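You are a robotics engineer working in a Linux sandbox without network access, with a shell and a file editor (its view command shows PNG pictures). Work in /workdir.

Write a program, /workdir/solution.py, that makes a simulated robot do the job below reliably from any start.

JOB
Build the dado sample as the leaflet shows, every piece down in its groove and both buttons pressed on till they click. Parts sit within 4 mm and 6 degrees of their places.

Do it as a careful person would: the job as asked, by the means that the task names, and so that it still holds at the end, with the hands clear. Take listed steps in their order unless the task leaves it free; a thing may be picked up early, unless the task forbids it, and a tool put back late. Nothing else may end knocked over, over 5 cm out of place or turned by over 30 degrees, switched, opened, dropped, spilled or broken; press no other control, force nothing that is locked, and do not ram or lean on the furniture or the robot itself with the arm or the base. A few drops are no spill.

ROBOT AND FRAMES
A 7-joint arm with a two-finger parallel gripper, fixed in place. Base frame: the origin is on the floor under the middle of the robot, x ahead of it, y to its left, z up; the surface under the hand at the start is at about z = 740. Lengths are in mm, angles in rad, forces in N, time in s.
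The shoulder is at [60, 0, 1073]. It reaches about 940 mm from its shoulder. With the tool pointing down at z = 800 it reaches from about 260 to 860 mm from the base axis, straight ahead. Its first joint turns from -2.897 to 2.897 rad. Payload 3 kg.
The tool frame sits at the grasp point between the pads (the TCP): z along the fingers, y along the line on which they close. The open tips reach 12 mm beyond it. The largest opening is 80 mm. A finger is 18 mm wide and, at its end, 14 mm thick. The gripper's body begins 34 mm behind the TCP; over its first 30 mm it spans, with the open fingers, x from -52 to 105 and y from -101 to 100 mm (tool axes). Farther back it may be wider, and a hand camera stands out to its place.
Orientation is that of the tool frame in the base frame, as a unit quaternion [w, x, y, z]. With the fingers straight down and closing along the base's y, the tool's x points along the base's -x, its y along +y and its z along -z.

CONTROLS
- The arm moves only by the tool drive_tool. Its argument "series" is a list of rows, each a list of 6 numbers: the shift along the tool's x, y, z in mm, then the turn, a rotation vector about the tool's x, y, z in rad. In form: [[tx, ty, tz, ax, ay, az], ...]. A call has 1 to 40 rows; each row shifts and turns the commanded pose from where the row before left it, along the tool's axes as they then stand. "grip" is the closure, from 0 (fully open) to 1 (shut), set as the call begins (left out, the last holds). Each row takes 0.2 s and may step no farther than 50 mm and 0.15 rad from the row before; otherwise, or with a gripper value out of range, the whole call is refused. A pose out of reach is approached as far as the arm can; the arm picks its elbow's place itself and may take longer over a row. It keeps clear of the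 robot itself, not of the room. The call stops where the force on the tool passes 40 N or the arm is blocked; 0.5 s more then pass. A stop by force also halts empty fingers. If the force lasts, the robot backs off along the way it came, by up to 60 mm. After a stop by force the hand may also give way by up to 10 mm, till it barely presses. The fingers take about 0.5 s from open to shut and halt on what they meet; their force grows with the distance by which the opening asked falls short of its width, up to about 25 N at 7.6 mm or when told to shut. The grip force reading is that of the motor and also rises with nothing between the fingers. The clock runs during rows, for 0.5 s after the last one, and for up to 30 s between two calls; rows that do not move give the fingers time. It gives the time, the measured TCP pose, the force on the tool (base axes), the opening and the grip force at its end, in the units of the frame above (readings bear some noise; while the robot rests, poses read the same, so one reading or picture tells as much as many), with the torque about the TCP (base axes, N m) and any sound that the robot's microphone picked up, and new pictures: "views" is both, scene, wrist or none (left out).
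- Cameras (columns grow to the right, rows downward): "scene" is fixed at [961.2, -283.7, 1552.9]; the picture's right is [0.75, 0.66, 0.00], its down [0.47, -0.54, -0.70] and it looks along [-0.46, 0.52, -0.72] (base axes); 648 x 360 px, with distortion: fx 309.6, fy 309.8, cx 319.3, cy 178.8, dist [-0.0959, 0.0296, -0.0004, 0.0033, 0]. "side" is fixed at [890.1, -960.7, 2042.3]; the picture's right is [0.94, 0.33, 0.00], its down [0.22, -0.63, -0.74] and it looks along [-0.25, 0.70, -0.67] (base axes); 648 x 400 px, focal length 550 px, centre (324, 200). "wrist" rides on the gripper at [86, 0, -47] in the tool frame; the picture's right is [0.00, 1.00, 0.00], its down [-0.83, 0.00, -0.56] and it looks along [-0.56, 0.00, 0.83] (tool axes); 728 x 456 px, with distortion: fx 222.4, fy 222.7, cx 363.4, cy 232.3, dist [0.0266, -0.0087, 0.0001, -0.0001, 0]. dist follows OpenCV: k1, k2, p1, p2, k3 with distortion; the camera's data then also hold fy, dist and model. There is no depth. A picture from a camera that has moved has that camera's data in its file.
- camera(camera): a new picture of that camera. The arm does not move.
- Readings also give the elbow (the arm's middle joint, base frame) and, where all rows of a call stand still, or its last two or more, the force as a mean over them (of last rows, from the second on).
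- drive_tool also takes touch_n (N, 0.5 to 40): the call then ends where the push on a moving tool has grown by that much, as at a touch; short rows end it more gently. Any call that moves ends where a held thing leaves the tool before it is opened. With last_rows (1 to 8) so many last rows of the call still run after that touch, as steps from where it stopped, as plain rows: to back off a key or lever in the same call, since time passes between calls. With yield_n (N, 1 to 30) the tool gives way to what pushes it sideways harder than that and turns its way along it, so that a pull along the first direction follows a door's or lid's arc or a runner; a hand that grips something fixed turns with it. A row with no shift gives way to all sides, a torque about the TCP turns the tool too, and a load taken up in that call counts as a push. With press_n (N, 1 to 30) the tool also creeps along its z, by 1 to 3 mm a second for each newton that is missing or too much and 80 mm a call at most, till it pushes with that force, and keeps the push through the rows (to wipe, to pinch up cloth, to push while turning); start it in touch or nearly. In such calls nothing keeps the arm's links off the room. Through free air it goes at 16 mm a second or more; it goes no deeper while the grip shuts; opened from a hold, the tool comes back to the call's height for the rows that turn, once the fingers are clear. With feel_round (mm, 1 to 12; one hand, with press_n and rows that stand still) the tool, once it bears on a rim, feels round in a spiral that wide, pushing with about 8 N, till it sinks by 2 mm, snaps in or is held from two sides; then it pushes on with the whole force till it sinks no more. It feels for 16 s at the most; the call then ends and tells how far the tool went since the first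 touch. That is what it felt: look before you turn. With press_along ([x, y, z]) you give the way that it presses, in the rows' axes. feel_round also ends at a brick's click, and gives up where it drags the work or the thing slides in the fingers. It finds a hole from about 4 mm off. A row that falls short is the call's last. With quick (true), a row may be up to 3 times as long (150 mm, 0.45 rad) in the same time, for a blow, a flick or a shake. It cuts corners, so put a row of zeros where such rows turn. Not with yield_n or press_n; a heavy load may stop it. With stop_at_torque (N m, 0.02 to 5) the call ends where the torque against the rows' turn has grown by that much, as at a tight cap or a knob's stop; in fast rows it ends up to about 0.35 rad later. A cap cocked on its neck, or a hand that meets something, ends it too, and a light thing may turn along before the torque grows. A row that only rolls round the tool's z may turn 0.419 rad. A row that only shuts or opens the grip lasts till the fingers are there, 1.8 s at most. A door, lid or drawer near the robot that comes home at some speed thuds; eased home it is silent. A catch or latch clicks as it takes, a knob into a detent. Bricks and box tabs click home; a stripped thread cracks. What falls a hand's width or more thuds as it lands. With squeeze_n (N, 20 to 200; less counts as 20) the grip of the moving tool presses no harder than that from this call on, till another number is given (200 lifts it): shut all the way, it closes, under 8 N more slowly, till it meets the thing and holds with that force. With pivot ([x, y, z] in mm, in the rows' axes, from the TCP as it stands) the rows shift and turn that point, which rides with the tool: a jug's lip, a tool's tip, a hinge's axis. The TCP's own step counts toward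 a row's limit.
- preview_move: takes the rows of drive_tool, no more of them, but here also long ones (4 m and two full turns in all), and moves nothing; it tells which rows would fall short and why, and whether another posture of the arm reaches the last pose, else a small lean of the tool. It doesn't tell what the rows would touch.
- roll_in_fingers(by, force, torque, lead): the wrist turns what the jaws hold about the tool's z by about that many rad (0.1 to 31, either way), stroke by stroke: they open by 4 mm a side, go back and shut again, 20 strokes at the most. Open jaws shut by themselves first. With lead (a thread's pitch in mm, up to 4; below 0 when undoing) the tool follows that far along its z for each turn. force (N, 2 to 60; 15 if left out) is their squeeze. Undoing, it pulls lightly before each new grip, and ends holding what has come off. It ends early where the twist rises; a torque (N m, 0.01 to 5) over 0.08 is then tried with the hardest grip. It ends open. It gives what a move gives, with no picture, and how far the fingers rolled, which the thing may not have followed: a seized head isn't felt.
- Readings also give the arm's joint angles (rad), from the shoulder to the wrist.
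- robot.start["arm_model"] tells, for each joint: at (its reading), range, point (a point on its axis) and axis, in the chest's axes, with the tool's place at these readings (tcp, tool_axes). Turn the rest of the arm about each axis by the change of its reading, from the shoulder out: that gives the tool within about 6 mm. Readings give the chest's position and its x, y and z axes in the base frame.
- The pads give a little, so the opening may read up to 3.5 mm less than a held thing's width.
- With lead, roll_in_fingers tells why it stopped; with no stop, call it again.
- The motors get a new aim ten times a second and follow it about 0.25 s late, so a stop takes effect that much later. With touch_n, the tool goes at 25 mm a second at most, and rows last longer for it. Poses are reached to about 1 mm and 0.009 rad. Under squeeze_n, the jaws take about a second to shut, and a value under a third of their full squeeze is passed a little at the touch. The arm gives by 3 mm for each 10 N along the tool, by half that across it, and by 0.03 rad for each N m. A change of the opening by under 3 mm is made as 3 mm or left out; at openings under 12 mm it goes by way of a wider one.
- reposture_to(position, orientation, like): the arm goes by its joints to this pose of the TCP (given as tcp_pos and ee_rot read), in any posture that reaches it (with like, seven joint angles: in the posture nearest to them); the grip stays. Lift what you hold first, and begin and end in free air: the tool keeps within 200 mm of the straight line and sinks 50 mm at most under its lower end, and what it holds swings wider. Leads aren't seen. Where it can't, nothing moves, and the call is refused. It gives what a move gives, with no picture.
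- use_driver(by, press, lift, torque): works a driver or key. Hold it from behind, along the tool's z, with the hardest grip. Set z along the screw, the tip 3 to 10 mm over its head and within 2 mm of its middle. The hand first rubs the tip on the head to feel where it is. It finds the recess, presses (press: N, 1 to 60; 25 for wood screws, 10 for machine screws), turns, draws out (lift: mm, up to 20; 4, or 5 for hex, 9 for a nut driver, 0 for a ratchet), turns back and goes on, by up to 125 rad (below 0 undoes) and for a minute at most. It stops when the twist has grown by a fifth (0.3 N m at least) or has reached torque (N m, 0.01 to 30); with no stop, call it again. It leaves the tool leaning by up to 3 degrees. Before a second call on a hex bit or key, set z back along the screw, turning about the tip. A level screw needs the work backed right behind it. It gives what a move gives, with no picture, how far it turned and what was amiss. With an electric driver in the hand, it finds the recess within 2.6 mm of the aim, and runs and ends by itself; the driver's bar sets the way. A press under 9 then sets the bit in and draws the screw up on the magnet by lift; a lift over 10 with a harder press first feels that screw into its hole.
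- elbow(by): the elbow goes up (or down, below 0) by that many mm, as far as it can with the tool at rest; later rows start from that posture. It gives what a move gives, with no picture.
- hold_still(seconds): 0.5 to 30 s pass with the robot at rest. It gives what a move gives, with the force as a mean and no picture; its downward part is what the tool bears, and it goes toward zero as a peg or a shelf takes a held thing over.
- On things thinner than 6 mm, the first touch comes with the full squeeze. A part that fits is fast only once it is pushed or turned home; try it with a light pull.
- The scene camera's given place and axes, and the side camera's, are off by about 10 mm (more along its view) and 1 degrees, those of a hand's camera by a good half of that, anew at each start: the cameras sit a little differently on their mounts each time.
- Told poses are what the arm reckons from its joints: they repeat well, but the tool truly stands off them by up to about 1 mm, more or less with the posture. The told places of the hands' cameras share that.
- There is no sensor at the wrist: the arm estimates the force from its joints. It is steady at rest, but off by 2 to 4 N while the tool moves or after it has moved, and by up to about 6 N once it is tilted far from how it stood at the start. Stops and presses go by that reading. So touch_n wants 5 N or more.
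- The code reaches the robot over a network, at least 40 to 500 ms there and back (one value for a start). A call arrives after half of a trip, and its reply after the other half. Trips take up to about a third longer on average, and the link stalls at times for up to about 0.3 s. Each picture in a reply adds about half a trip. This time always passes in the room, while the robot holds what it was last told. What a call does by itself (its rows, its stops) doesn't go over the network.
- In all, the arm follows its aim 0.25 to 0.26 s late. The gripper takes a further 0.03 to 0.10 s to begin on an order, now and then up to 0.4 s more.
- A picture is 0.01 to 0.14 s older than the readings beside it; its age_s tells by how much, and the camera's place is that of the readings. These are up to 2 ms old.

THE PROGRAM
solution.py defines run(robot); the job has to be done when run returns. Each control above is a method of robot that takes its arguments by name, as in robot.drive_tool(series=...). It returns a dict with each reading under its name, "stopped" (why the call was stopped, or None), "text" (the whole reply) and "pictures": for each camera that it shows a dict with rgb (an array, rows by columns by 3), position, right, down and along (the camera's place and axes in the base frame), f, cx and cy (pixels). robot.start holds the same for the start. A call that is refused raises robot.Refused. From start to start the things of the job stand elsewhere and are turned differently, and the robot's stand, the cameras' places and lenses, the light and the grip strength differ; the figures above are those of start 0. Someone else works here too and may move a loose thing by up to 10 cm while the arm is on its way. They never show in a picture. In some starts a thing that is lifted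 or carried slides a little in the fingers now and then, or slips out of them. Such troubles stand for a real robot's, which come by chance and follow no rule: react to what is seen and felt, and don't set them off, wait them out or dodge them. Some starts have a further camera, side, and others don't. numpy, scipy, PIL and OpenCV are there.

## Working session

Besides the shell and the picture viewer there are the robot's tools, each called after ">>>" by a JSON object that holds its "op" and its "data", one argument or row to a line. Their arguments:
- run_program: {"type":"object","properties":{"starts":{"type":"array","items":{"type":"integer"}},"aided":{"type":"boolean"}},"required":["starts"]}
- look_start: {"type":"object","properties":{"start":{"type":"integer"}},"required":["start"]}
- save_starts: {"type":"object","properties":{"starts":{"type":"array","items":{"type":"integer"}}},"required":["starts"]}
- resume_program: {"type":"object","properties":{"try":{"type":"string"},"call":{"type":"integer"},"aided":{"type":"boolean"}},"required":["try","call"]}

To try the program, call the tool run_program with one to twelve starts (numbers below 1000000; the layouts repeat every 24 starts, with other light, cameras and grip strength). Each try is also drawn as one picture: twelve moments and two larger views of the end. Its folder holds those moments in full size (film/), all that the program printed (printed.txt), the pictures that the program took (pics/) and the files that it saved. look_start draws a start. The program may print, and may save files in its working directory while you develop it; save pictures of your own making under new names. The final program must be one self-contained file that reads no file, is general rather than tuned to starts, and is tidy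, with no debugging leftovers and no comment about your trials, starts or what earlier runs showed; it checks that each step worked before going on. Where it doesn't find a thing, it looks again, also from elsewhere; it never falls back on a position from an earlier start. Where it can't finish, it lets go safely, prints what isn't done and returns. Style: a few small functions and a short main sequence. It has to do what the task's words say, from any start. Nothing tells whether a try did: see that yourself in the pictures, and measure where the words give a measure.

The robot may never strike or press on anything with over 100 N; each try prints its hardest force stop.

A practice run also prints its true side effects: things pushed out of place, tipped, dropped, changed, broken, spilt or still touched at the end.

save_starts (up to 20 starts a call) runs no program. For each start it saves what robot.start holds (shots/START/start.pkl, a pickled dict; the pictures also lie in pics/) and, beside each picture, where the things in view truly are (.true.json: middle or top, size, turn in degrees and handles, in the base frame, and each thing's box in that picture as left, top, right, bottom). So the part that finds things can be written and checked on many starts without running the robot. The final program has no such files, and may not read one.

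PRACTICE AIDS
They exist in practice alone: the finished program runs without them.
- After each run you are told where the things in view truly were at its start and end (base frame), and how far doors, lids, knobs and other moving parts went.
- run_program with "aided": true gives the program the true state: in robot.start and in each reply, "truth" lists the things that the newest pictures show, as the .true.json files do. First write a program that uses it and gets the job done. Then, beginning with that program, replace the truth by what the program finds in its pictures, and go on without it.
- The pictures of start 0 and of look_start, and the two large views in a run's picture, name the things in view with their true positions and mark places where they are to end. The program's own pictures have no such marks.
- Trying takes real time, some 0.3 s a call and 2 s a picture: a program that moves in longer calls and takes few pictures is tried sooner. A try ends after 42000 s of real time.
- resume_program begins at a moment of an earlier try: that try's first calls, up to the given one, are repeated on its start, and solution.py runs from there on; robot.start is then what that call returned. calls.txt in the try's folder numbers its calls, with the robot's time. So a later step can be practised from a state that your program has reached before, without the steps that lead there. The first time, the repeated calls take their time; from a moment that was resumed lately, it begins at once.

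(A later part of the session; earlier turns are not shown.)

```bash
cd /workdir; grep -E "top r|Trying|shove" runs/040_start63/log.txt | cut -c1-200 | head -30; echo; grep -E "butto|Trying|shove|Going" runs/040_start59/log.txt | cut -c1-170 | head -120
```

```text
  86   51    stock top r 2.2 @(-0,-184,14) tilt 0 yaw -0
Trying again: a part has left the fingers
Trying again: stopped in row 6: the held thing left the tool; the commanded pose is now the measured one
1969 1501    plan top r lean 0/0 gap 5.5/6.0 at [55.  0. 24.] w24 @(-1,0,144) tilt 0 yaw -180
1974 1509 #113 hover top r 0.57 0.53 [-0.0 0.0 -0.0|0 -0 0]
1977 1516    down top r [-0.1 0.9 -0.1|-7 -1 -6] None 32.0
1979 1517    grip top r [-0.0 0.8 -0.2|-7 -1 -6] 23.5 42.9
Trying again: the held thing left the tool; the commanded pose is now the measured one
2000 1541 #116 locate top r 2.2 @(2,-94,26) tilt 0 yaw -180 moved 12.1
2029 1571 #119 locate top r 2.1 @(2,-94,27) tilt 0 yaw -180 moved 0.5
2030 1571    plan top r []
2044 1594    shove  0 [-30.2 -30.6   0. ] [43.8 0.7 -0.9|-8 -2 -0] None
2063 1614 #122 locate top r 2.0 @(2,-103,14) tilt 0 yaw -1 moved 28.6
2064 1614    plan top r []
Trying again: there is no way to take the top rail
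2097 1650 #125 locate top r 2.0 @(1,-103,14) tilt 0 yaw -1 moved 0.8
2098 1650    plan top r []
Trying again: there is no way to take the top rail
2177 1742 #128 locate top r 1.9 @(1,-103,14) tilt 0 yaw -1 moved 0.1
2178 1742    plan top r []
Trying again: there is no way to take the top rail
2216 1780 #131 locate top r 1.9 @(1,-103,14) tilt 0 yaw 179 moved 0.1
2216 1780    plan top r []
Trying again: there is no way to take the top rail
2253 1820 #134 locate top r 1.9 @(1,-103,14) tilt 0 yaw 179 moved 0.2
2253 1820    plan top r []
Trying again: there is no way to take the top rail
2322 1914 #137 locate top r 2.0 @(1,-103,14) tilt 0 yaw 179 moved 0.1
2322 1914    plan top r []
Trying again: there is no way to take the top rail

 386   55    stock butto 2.8 @(-282,-295,-3) tilt 180 yaw 29
 390   55    stock butto 2.3 @(308,92,-3) tilt 0 yaw 71
 524  178 #17 locate butto 2.9 @(309,92,-3) tilt 0 yaw 69 moved 0.3
 526  178    plan butto lean 27/27 gap 2.6/4.4 at [ 0. -2. 19.] w22 @(-412,-116,9) tilt 0 yaw 90 BLOCKED by bead,bead
 578  214    plan butto lean 27/27 gap 2.6/4.4 at [ 0. -2. 19.] w22 @(-412,-116,9) tilt 0 yaw 90 BLOCKED by bead
 642  256    plan butto lean 27/27 gap 2.6/4.4 at [ 0. -2. 19.] w22 @(-412,-116,9) tilt 0 yaw 90
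 649  264 #22 hover butto 0.46 0.19 [0.1 -0.1 -0.0|0 0 -49]
 651  270    down butto [-0.3 -0.0 -0.4|4 3 1] None 26.6
 652  271    grip butto [-0.2 -0.3 -0.6|-2 -1 -1] 20.9 35.8
 673  283 #23 held butto 0.03 [-0.2 -0.0 -0.3|0 -0 0] 0.12/0.07/0.03 0.16/0.09/0.05 0.24/0.21/0.09 2.0 [6.3 -0.0 -5.0|0 162 -0] base 0.00 [-0.0 0.0 0.0|0 -0 -0] [0.3 0.0 
 678  288    floor butto [-0.1 0.3 0.6|-2 4 1] True
2237 1600 #134 locate butto 3.4 @(-413,-116,9) tilt 0 yaw 96 moved 1.3
2237 1600    plan butto lean 0/-0 gap 5.0/5.0 at [ 0. -0. 17.] w22 @(-156,0,185) tilt 0 yaw 60
2241 1606 #135 hover butto 0.38 0.19 [-0.1 0.2 0.0|0 0 6]
2245 1613    down butto [0.3 -0.3 -0.5|5 6 -2] None 34.2
2246 1614    grip butto [0.3 -0.2 -0.5|5 6 -2] 20.9 36.1
2255 1621 #136 held butto 0.28 [-0.4 -0.0 -0.3|-0 -0 0] 0.41/0.59/0.28 0.13/0.11/0.06 0.39/0.53/0.24 4.0 [-1.3 -0.0 -0.5|0 100 0] base 0.26 [-0.5 -0.1 -0.0|0 -0 3] [-0.2 
2271 1629    peck butto 10 [0. 0.] [-0.1 -0.1 12.6|-6 -2 1] -> [0.4 0.2 2.1|-5 -7 1] 2.2 True
2309 1674 #139 locate butto 3.9 @(-282,-295,-3) tilt 180 yaw 30 moved 0.1
2312 1674    plan butto lean -20/43 gap 3.1/2.0 at [ 0. -4.  0.] w22 @(-265,-140,27) tilt 117 yaw -90
2318 1687 #140 hover butto 0.36 0.03 [0.0 0.0 -0.0|-0 -0 -32]
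2335 1710 #143 locate butto 2.7 @(-311,-300,-1) tilt 90 yaw -29 moved 29.5
2336 1710    plan butto lean 0/0 gap 5.3/2.8 at [ 0. -6. 12.] w22 @(-265,-200,27) tilt 90 yaw 90
2342 1724 #144 hover butto 0.29 0.15 [-0.1 -0.0 -0.0|-0 17 0]
2348 1737    down butto [-0.5 0.3 0.6|-3 3 -5] None 29.6
2349 1738    grip butto [-0.4 0.2 0.5|-3 3 -5] 20.9 36.1
2354 1742 #145 held butto 0.15 [0.1 -0.0 0.1|0 0 0] 0.26/0.31/0.15 0.26/0.25/0.09 0.51/0.70/0.33 1.3 [-1.7 -0.0 0.4|0 132 0] base 0.21 [0.0 -0.0 0.0|-0 0 0] [-0.5 -0.3 -0
2359 1747    floor butto [-0.0 -1.2 0.3|-1 -2 4] True
2373 1765 #148 locate butto 2.3 @(-263,-202,25) tilt 71 yaw -151 moved 4.4
2375 1765    plan butto lean -16/28 gap 2.5/5.0 at [ 0. -8. 13.] w22 @(-4,-156,13) tilt 27 yaw -120
2381 1776 #149 hover butto 0.22 0.08 [0.2 0.0 0.1|-34 -31 -4]
2384 1783    down butto [-0.1 0.2 0.8|5 1 -0] None 29.6
2384 1784    grip butto [-0.1 0.2 0.8|5 1 -0] 17.9 35.8
2397 1792 #150 held butto 0.01 [-0.1 -0.0 -0.2|0 -0 -0] 0.02/0.04/0.01 0.03/0.12/0.04 0.23/0.19/0.12 12.0 [15.2 -0.1 -3.0|0 209 -0] base 0.05 [0.0 -0.0 0.0|0 -0 -0] [0.3 
2403 1798    floor butto [-0.1 0.4 -1.5|2 -3 2] True
2425 1822 #153 locate butto 2.5 @(109,-100,50) tilt 43 yaw 100 moved 132.4
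2439 1841 #156 locate butto 3.1 @(-5,-154,11) tilt 90 yaw -29 moved 132.1
2457 1864 #159 locate butto 2.1 @(72,-88,55) tilt 150 yaw 88 moved 110.3
2470 1884 #162 locate butto 2.4 @(-5,-154,11) tilt 90 yaw -29 moved 110.4
Trying again: a button isn't to be found
2492 1918 #165 locate butto 2.6 @(38,-123,75) tilt 149 yaw -169 moved 83.2
2506 1938 #168 locate butto 2.3 @(-5,-153,9) tilt 0 yaw -95 moved 84.6
2525 1962 #171 locate butto 2.0 @(154,-64,18) tilt 44 yaw 148 moved 181.9
2541 1984 #174 locate butto 2.4 @(-8,-154,9) tilt 0 yaw 102 moved 185.1
Trying again: a button isn't to be found
2565 2022 #177 locate butto 2.5 @(35,-115,70) tilt 149 yaw -59 moved 84.0
2584 2043 #180 locate butto 2.2 @(-5,-154,11) tilt 90 yaw -29 moved 80.7
2602 2070 #183 locate butto 1.9 @(73,-51,34) tilt 130 yaw 176 moved 131.1
2616 2089 #186 locate butto 2.4 @(-5,-154,11) tilt 90 yaw -28 moved 131.5
Trying again: a button isn't to be found
2667 2178 #189 locate butto 2.2 @(14,-58,36) tilt 149 yaw 172 moved 100.9
2681 2193 #192 locate butto 2.1 @(-155,-60,14) tilt 44 yaw -10 moved 170.4
2698 2220 #195 locate butto 2.6 @(-13,-153,11) tilt 90 yaw -29 moved 169.7
2710 2239 #198 locate butto 2.8 @(68,-64,40) tilt 149 yaw -50 moved 123.1
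Trying again: a button isn't to be found
2732 2274 #201 locate butto 2.7 @(-5,-153,11) tilt 90 yaw -29 moved 119.1
2747 2299 #204 locate butto 2.8 @(-5,-155,10) tilt 90 yaw -50 moved 1.5
2748 2299    plan butto lean -20/43 gap 4.5/5.2 at [ 0. -9. 13.] w22 @(-4,-156,13) tilt 27 yaw -60
2755 2311 #205 hover butto 0.31 0.23 [-0.2 0.2 -0.0|3 -2 -30]
2757 2317    down butto [-0.4 0.4 -0.6|-1 2 0] None 29.6
2759 2318    grip butto [-0.6 0.1 -0.6|2 2 8] 20.9 35.9
Trying again: the held thing left the tool; the commanded pose is now the measured one
2788 2347 #208 locate butto 3.3 @(-46,-183,9) tilt 180 yaw -7 moved 49.7
2800 2366 #211 locate butto 3.3 @(-46,-183,9) tilt 180 yaw -5 moved 0.3
2821 2394 #214 locate butto 3.3 @(-46,-183,9) tilt 180 yaw -5 moved 0.3
2825 2394    plan butto lean 27/-36 gap 2.2/2.1 at [ 0. -4.  0.] w22 @(265,-140,27) tilt 117 yaw 90
2831 2405 #215 hover butto 0.36 0.18 [-0.0 0.0 -0.0|-0 0 6]
2835 2413    down butto [0.4 -0.3 -0.2|4 2 5] None 26.6
2835 2414    grip butto [0.5 -0.3 -0.2|4 2 5] 20.9 36.0
2852 2427 #216 held butto 0.19 [-0.0 0.0 -0.8|-0 -1 0] 0.36/0.35/0.19 0.11/0.15/0.11 0.41/0.41/0.22 8.3 [-1.1 0.0 -0.4|-0 -40 0] base 0.22 [0.0 0.0 -0.0|-0 0 0] [0.0 0.1 
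2860 2434    floor butto [-0.5 0.6 0.2|-0 1 -2] True
2883 2459 #219 locate butto 2.0 @(156,-109,74) tilt 51 yaw -81 moved 123.0
2904 2483 #222 locate butto 1.8 @(-4,-52,41) tilt 113 yaw 111 moved 173.5
2923 2510 #225 locate butto 0.9 @(-24,-83,54) tilt 68 yaw -164 moved 39.1
2963 2556    sought butto 1.9 @(363,253,154) tilt 132 yaw 151
2982 2587 #228 locate butto 1.9 @(273,260,142) tilt 140 yaw 120 moved 91.9
Trying again: a button isn't to be found
3019 2662 #231 locate butto 2.2 @(316,292,78) tilt 42 yaw 174 moved 83.4
3030 2676 #234 locate butto 2.5 @(264,214,143) tilt 134 yaw 24 moved 113.4
3042 2693 #237 locate butto 2.6 @(257,247,138) tilt 38 yaw -156 moved 33.7
3062 2720 #240 locate butto 1.9 @(259,289,113) tilt 39 yaw -145 moved 49.6
3077 2740 #243 locate butto 2.0 @(280,276,117) tilt 137 yaw -41 moved 25.3
3078 2740    plan butto []
Trying again: there is no way to take the button
3101 2773 #246 locate butto 2.0 @(248,221,155) tilt 130 yaw -18 moved 74.2
3114 2792 #249 locate butto 2.4 @(260,236,143) tilt 142 yaw -35 moved 22.7
3115 2792    plan butto []
Trying again: there is no way to take the button
3134 2825 #252 locate butto 2.6 @(259,290,113) tilt 36 yaw -20 moved 61.6
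3148 2842 #255 locate butto 1.8 @(270,266,126) tilt 141 yaw 146 moved 29.1
3148 2842    plan butto []
Trying again: there is no way to take the button
Giving up, as the button can't be fitted. Not fitted: button
```

```bash
cd /workdir; ls; wc -l src/*.py
```

```text
__pycache__
build.sh
cache
cache_old
devlog.py
diag.py
diag2.py
e1.py
e2.py
e3.py
ed.py
f1.txt
f2.txt
fake.py
ffmt.sh
final.py
known.py
lib.py
mk0.py
mkfinal.py
mkres.py
mont.py
none.txt
o1.txt
o2.txt
old
p1.txt
p2.txt
pics
rec.py
resume.py
runs
sh.py
shots
solution.py
src
src_c5
src_ctx10
src_ctx12
src_ctx13
src_ctx14
src_ctx15
src_ctx7
src_ctx8
src_ctx9
start0
t1.py
t10.py
t11.py
t12.py
t13.py
t14.py
t15.py
t16.py
t17.py
t18.py
t19.py
t2.py
t20.py
t21.py
t3.py
t30.py
t31.py
t32.py
t33.py
t34.py
t35.py
t4.py
t40.py
t41.py
t42.py
t43.py
t44.py
t45.py
t46.py
t47.py
t48.py
t49.py
t5.py
t50.py
t51.py
t52.py
t53.py
t54.py
t55.py
t56.py
t57.py
t58.py
t59.py
t6.py
t60.py
t61.py
t62.py
t63.py
t64.py
t65.py
t66.py
t67.py
t68.py
t69.py
t7.out
t7.py
t70.py
t71.py
t72.py
t73.py
t74.py
t75.py
t76.py
t77.py
t78.py
t79.py
t8.py
t80.py
t81.py
t82.py
t83.py
t84.py
t9.py
tab.py
tdrag.py
tmain.py
tmain_full.py
tprobe.py
tx.py
ty.py
v
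   130 src/a_geom.py
    23 src/b2_kit.py
    90 src/b3_parts.py
    88 src/b_shapes.py
   102 src/c_arm.py
   179 src/e_vision.py
    29 src/f_find.py
   124 src/g_arm.py
   392 src/h_bench.py
   253 src/i_plan.py
   496 src/j_work.py
    18 src/k_main.py
  1924 total
```

```bash
cd /workdir; cat src/i_plan.py
```

```text
# ---------------------------------------------------------------- how to get a part to a place

PAD_AHEAD = 3.0
LEANS = (0, 10, 20, 27, 35, 45, 55, 63, 70, 80)
FINGER_GAPS = (10.0, 6.0, 4.0, 2.5)
WORK_ROOM = Boxes.of([(-290, 290, -200, -55, -20, 40)])
BEHIND = Boxes.of([(-300, 300, 40, 500, -100, 100)])
Hold = namedtuple("Hold", "tool width cost")  # the tool's pose in the part's frame and the width between the pads
Effort = namedtuple("Effort", "cost blockers room", defaults=([], NOTHING))
OUT_OF_REACH = Effort(np.inf)
Move = namedtuple("Move", "like hold place last blockers room")
Shove = namedtuple("Shove", "tool opening shift press")
Stroke = namedtuple("Stroke", "rake hold place shift")
RAKE_HOLDS = [Hold(frame((-115, 0, 19.5)) @ turned(Z, yaw) @ turned(Y, 180 - lean) @ frame(-PAD_AHEAD * Z), 24, 0)
              for yaw, lean in ((0, 20), (180, -20), (180, -35), (180, -48), (0, 0), (180, 0))]
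RAKE_SETS = [(slope, turn) for slope in (30, 20, 42, 55) for turn in (180, 90, 270) if slope > 20 or turn != 180]


@functools.cache
def holds_of(kind):
    shape, found = kind.shape, []
    for axis in np.flatnonzero(shape.size < 60)[:1 if kind.round else 3]:
        spots = [(shape.middle[k],) if k == axis else values for k, values in enumerate(kind.spots)]
        for ranked, side, quarter, angle in itertools.product(itertools.product(*map(enumerate, spots)), (1, -1), range(4), LEANS):
            (ranks, spot), y, z = zip(*ranked), side * np.eye(3)[axis], np.eye(3)[axis - 1]
            tool = frame(spot, np.c_[np.cross(y, z), y, z]) @ turned(Y, 90 * quarter + angle) @ frame(-PAD_AHEAD * Z)
            end_in_sight = abs(spot[0]) < 20 or min(spot[0] * tool[0, [0, 2]]) > -1
            if end_in_sight and PALM.at(tool).gap(shape.bulk) > 2.5:
                found.append(Hold(tool, shape.size[axis], 0.1 * sum(ranks)))
    return found


def room_for(tool, width, obstacles):
    """The widest opening that leaves the fingers as much room outside as inside, and the hand's clearance then."""
    gaps = [hand_boxes(width + 2 * gap).at(tool).gap(obstacles, 12) for gap in FINGER_GAPS]
    best = np.argmax(np.minimum(gaps, FINGER_GAPS) + 0.01 * np.array(gaps))
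    return width + 2 * FINGER_GAPS[best], gaps[best]


def rests_for(bench, part, keep_clear=NOTHING):
    """Poses in which the part can be put down for a while, on flat ground away from edges and tall things, each with a cost."""
    shape, pitch, rests = part.kind.shape, 8, []
    plan = lattice((-596, 600, -316, 120), pitch)
    grid = apply(bench.kit, plan)
    spots, level = grid.reshape(-1, 3), bench.kit[2, 3] + 1
    spots[:, 2] = ground(Boxes.join([bench.boxes(part), BEHIND.grown(-30).at(bench.kit), keep_clear, *bench.snags]), spots)
    cost = np.maximum(130 - pitch * ndimage.distance_transform_edt(grid[..., 2] < level + 50), 0).ravel() / 60
    cost += np.maximum(np.abs(np.linalg.norm(spots[:, :2], axis=1) - 540) - 100, 0) / 100
    cost += np.maximum(120 + Boxes.of([(*TABLE_SPAN[:4], -200, 200)]).depth(plan.reshape(-1, 3)), 0) / 60
    cost += np.linalg.norm(plan + 130 * Y, axis=2).ravel() / 600 + np.where(spots[:, 2] < level, 0, np.inf)
    for face, yaw in itertools.product(part.kind.faces + part.kind.ends, range(0, 360, 30)):
        R, lift = turned(Z, yaw)[:3, :3] @ face, np.abs(face[2]) @ shape.size / 2
        footprint = (np.abs(lattice((-200, 201, -200, 201), pitch) @ R) < shape.size / 2 + 12).all(2).astype(np.uint8)
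        flat = cv2.morphologyEx(grid[..., 2], cv2.MORPH_GRADIENT, footprint, borderValue=0).ravel() < 1
        free = np.flatnonzero(flat & np.isfinite(cost) & (not part.kind.round or abs(face[2, 2]) > 0.9))
        for k in free[fittest(spots[free] / 4, -cost[free], 4, 1)]:
            rests.append((frame(spots[k] + lift * Z, bench.kit[:3, :3] @ R) @ frame(-shape.middle), cost[k] + 6 * (lift > 100)))
    return rests + cradles(bench, part)


def cradles(bench, part):
    """Rests over the racks' empty slots: for a button on its side, where it can't roll, and for the top rail on a tenon."""
    if part.kind not in (BUTTON, TOP_RAIL):
        return []
    height, axis, yaws, cost = (26.8, X, (90, 270), 0.5) if part.kind is BUTTON else (154.5, Y, (0, 180), 6)
    spots = apply(bench.kit, [(x, y, height) for x in (-RACK_X, RACK_X) for y in RACK_YS[:2]])
    return [(frame(spot, bench.kit[:3, :3]) @ turned(Z, yaw) @ turned(axis, side) @ frame(-part.kind.shape.middle), cost)
            for spot in spots[ground(bench.boxes(part), spots) < bench.kit[2, 3] + 19] for yaw in yaws for side in (90, 270)]


def next_faces(bench, button):
    """Poses that take a button on towards its foot: from its head onto its side, and from there upright."""
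    shape, goals = button.kind.shape, []
    rests = cradles(bench, button) if button.pose[2, 2] < -0.2 else [rest for rest in rests_for(bench, button) if rest[0][2, 2] > 0.9]
    for (rest, cost), tip in itertools.product(rests, (0, 10, -10, 20, -20, 27, -27)):
        tipped = rest @ button.kind.about_middle(turned(X, tip))
        low, level = (apply(T, shape.corners)[:, 2].min() for T in (tipped, rest))
        if tipped[2, 2] > button.pose[2, 2] + 0.25:
            goals.append((shifted(tipped, (level - low) * Z), cost + abs(tip) / 30))
    return goals


def cheapest_way(cost, first, last):
    """The cost of the cheapest chain (place, hold), (next place, same hold), ... from a first place to a last, and the chain."""
    reach, trail, best, way = np.where(first, 0, np.inf).astype(cost.dtype), [], np.inf, []
    while len(trail) < 4 and reach.min() < best:
        trail.append((reach, (reach[:, None] + cost).min(0)))
        reach = (trail[-1][1] + cost).min(1)
        place = np.where(last, reach, np.inf).argmin()
        if last[place] and reach[place] < best:
            best, way = reach[place], []
            for before, held in trail[::-1]:
                hold = (held + cost[place]).argmin()
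                way = [((before + cost[:, hold]).argmin(), hold), (place, hold)] + way
                place = way[0][0]
    return best, way


class Planner:
    """Finds how to bring a part to one of some goals, by way of rests and with loose parts moved aside if need be."""

    def __init__(self, joints, bench, part, movable=(), mouth=0, holds=()):
        self.joints, self.bench, self.part, self.holds = joints, bench, part, holds or holds_of(part.kind)
        self.headroom = max(120, mouth + 38)
        self.movable = {other: other.boxes.grown(2.5 * (other.kind.shape.size[2] > 55)) for other in movable}
        self.fixed = bench.boxes(part, *movable)
        self.tools = np.array([hold.tool for hold in self.holds])

    def leanings(self, place):
        """For each hold, how far the hand leans and the part's weight twists it; infinite under the table or out of reach."""
        tools = place @ self.tools
        lowest = (tools[:, 2, :3] @ hand_boxes(30).corners().T).min(1) + tools[:, 2, 3]
        lean, tilt = np.arccos(np.clip(-tools[:, 2, 2], -1, 1)), np.abs(tools[:, 2, 1])
        lever = np.linalg.norm((tools[:, :3, 3] - apply(place, self.part.kind.shape.middle))[:, :2], axis=1)
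        return np.where(((lowest > TABLE_Z) | (tilt > 0.1)) & (lean < 1.6) & (tilt < 0.65) & self.joints.within_reach(tools),
                        lean * (1 + lean) + 2 * tilt + lever / 40 + [hold.cost for hold in self.holds], np.inf)

    def hand_at(self, place, hold):
        """The hand's boxes, or None if it would touch what can't be moved."""
        hand = hand_boxes(hold.width + 2 * FINGER_GAPS[-1]).at(place @ hold.tool)
        return hand if hand.gap(self.fixed, 2) > 1.2 and hand.gap(ROBOT_FOOT) > 25 else None

    def effort(self, place, hold, headroom=120):
        """How awkward this hold is there and above (infinite: can't be done), the loose parts in its way, and the room it takes."""
        tool, hand = place @ hold.tool, self.hand_at(place, hold)
        if not hand:
            return Effort(np.inf)
        strain = 0
        for height in (headroom, 50, 0):
            low = self.joints.posture(shifted(tool, height * Z))
            strain = max(strain, self.joints.strain(low))
            if strain > 2 or self.joints.links(low).gap(self.fixed) < 10:
                return OUT_OF_REACH
        room = Boxes.join([hand.grown(0.5), self.joints.links(low).grown(8)])
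        lifted = self.part.kind.shape.bulk.at(shifted(place, 7 * Z)).grown(-2.5)
        blockers = [other for other, boxes in self.movable.items() if min(room.gap(boxes, 1), lifted.gap(other.boxes, 1)) < 0]
        staying = Boxes.join([self.fixed, *(boxes for other, boxes in self.movable.items() if other not in blockers)])
        tight = max(0, 3 / (room_for(tool, hold.width, staying)[1] + 0.5) - 0.5)
        return Effort(tight + max(0, strain - 0.25) + 6 * len(blockers), blockers, room)

    def first_move(self, start, goals, rests):
        """The first move of the best way from a pose, if there is one, given (pose, cost) of the goals and of the rests."""
        alike, turns = self.part.kind.alike, self.tools[:, :3, :3]
        places, prices = zip(*[(start @ like, 0) for like in alike], *goals, *rests)
        cost = np.array([self.leanings(place) + price + 1.7 for place, price in zip(places, prices)], np.float32)
        for k, miss in itertools.product(range(len(alike)), self.part.misses):
            cost[k] += 3 * ((places[k][:3, :3] @ turns * miss[:3, :3]).sum((1, 2)) > 2.9)
        index, known, failures, best = np.arange(len(places)) - len(alike), {}, np.zeros(len(places)), (np.inf, [])
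        last = (index >= 0) & (index < len(goals))
        while len(known) < 8000:
            least, way = cheapest_way(cost, index < 0, last)
            if best[0] <= least + 0.01 + len(known) / 1000:
                break
            for place, hold in sorted(set(way) - set(known)):
                effort = known[place, hold] = self.effort(places[place], self.holds[hold], self.headroom if last[place] else 120)
                cost[place, hold] += effort.cost - 0.2
                cost[place] += 3 * (effort is OUT_OF_REACH) * (turns == turns[hold]).all((1, 2))
                if effort.cost == np.inf:
                    failures[place] += 1
                    if failures[place] == 40:
                        cost[place, [k for k in np.flatnonzero(cost[place] < np.inf) if not self.hand_at(places[place], self.holds[k])]] = np.inf
                    break
            else:
                best = min(best, (sum(cost[stop] for stop in way), way))
        way, efforts = best[1], [known[stop] for stop in best[1]]
        return way and Move(alike[way[0][0]], self.holds[way[0][1]], places[way[1][0]], len(way) == 2,
                            sum((e.blockers for e in efforts), []), Boxes.join(e.room for e in efforts))

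    def touches(self, shift):
        """Where fingertips slide the part by a shift, behind it or on it, with their opening and the force to press with."""
        part, way, others = self.part, unit(shift), self.bench.boxes(self.part)
        corners, across = part.boxes.corners(), np.cross(unit(shift), Z)
        half, top, opening = np.ptp(corners @ way) / 2, corners[:, 2].max(), 80 * (np.ptp(corners @ across) > 120)
        behind = part.middle * (1, 1, 0) - (half + 18) * way
        swept = lattice((-15, 35 + np.linalg.norm(shift), -15 - opening / 2, 16 + opening / 2), 3).reshape(-1, 3) @ (way, across, Z)
        floor = ground(others, behind + swept).max()
        if top > floor + 5 and np.abs(across @ part.pose[:3, :3]).max() > 0.98:
            yield behind + (floor + 1.7) * Z, opening, 0
        for ahead in (0, half - 9) * bool(half > 0.8 * np.ptp(corners[:, 2])):
            point = part.middle + ahead * way
            height = ground(part.boxes, point[None])[0]
            if height > part.middle[2]:
                yield point * (1, 1, 0) + height * Z, 0, 7

    def shove_by(self, shift):
        """How the hand can slide the part by a shift, if it can."""
        way, others = unit(shift), self.bench.boxes(self.part)
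        for lean, (point, opening, press), yaw in itertools.product((0, 25, -25, 45, -45), self.touches(shift), (0, 180, 90, 270)):
            tool = tips_at(point, frame(rot=np.c_[way, np.cross(way, Z), -Z]) @ turned(Z, yaw) @ turned(Y, lean), opening)
            lead = hand_boxes(opening).at(tool).gap(self.part.boxes)
            path = [shifted(tool, k * (shift + (lead + 2) * way)) for k in np.linspace(0, 1, 8)]
            if (lead > (-3 if press else 2) and not (opening and yaw % 180)
                    and all(hand_boxes(opening).at(T).gap(others) > 1 for T in path)
                    and all(self.joints.strain(self.joints.posture(T)) < 2 for T in (tool, path[-1], shifted(tool, 60 * Z)))):
                return Shove(tool, opening, (path[-1] - tool)[:3, 3], press)
        return None

    def slides(self, lengths, bearings):
        """The shifts over the ground for which the part has room, each with its pose after it."""
        part, others = self.part, self.bench.boxes(self.part)
        for length, bearing in itertools.product(lengths, bearings):
            shift = length * turned(Z, bearing)[:3, 0]
            end = levelled(part.kind, shifted(part.pose, shift), others)
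            free = min(part.boxes.at(frame(k * shift + 3 * Z)).gap(others) for k in np.linspace(0, 1, 12)) > min(0, part.boxes.gap(others))
            on_table = Boxes.of([(*TABLE_SPAN[:4], -200, 200)]).at(self.bench.kit).depth(part.middle[None] + shift)[0] < -12
            if free and on_table and part.kind.shape.bulk.at(end).gap(others) > -1:
                yield shift, end

    def first_shove(self, goals, rests):
        """The shortest slide by hand after which there is a way, if there is one."""
        heading = bearing_of(self.part.pose[:3, np.abs(self.part.pose[2, :3]).argmin()])
        for shift, end in self.slides((10, 20, 32, 50, 75, 110), heading + np.array((0, 90, 180, 270, 45, 135, 225, 315))):
            shove = self.shove_by(shift)
            if shove and self.first_move(end, goals, rests):
                return shove
        return None

    def stroke_by(self, shift, rail, hold):
        """How a rail in this hold, sloping down, can draw or sweep the part by a shift, if it can."""
        part, way, raker = self.part, unit(shift), Planner(self.joints, self.bench, rail, holds=[hold])
        foot = part.middle * (1, 1, 0) + (part.boxes.corners()[:, 2].min() + 2) * Z
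        body, others = Boxes.join([rail.kind.shape.bulk, hand_boxes(hold.width).at(hold.tool)]), self.bench.boxes(part, rail)
        for slope, turn in RAKE_SETS:
            place = frame(foot) @ turned(Z, bearing_of(way) + turn) @ frame(14 * X) @ turned(Y, slope) @ frame(-136.5 * X)
            back = next((by for by in range(0, 150, 3) if body.at(shifted(place, -by * way)).gap(part.boxes) > 0), None)
            if back is not None and raker.leanings(shifted(place, -back * way))[0] < np.inf:
                lag = 18 * way * (turn == 180)  # a rail that draws rides up a little first
                path = [shifted(place, step - back * way) for step in np.linspace(-14 * way, shift + lag, 14)]
                if all(body.at(T).gap(others) > 1 for T in path) and max(raker.effort(T, hold).cost for T in (path[0], path[-1])) < np.inf:
                    return Stroke(rail, hold, path[0], (path[-1] - path[0])[:3, 3])
        return None

    def strokes(self, goals, rests):
        """Strokes with the top rail, in easy holds first: those after which there is a way, then those that bring the part nearer."""
        part, options, nearer = self.part, [], []
        for rail, hold in itertools.product([other for other in self.movable if other.kind is TOP_RAIL], RAKE_HOLDS):
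            taker = Planner(self.joints, self.bench, rail, self.bench.loose(rail, part), holds=[hold])
            cost = min(taker.leanings(rail.pose @ like)[0] + taker.effort(rail.pose @ like, hold).cost for like in TOP_RAIL.alike)
            options += [(cost, rail, hold)] * bool(cost < np.inf)
        slides = sorted(self.slides((30, 60, 100, 150), bearing_of(self.bench.kit[:3, 0]) + np.arange(0, 360, 22.5)),
                        key=lambda slide: np.linalg.norm((part.middle + slide[0])[:2]))
        for _, rail, hold in sorted(options, key=lambda option: option[0]):
            strokes = [(stroke, end) for shift, end in slides for stroke in [self.stroke_by(shift, rail, hold)] if stroke]
            yield from itertools.islice((stroke for stroke, end in strokes if self.first_move(end, goals, rests)), 1)
            nearer += [stroke for stroke, _ in strokes[:1] if unit(part.middle[:2]) @ stroke.shift[:2] < -30]
        yield from nearer

    def best_rest(self, rests):
        """The best of the rests that can be reached with the first hold, if any."""
        rests = sorted(((self.leanings(place)[0] + price, place) for place, price in rests), key=lambda rest: rest[0])
        return next((place for cost, place in rests if cost < np.inf and self.effort(place, self.holds[0]).cost < np.inf), None)
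```

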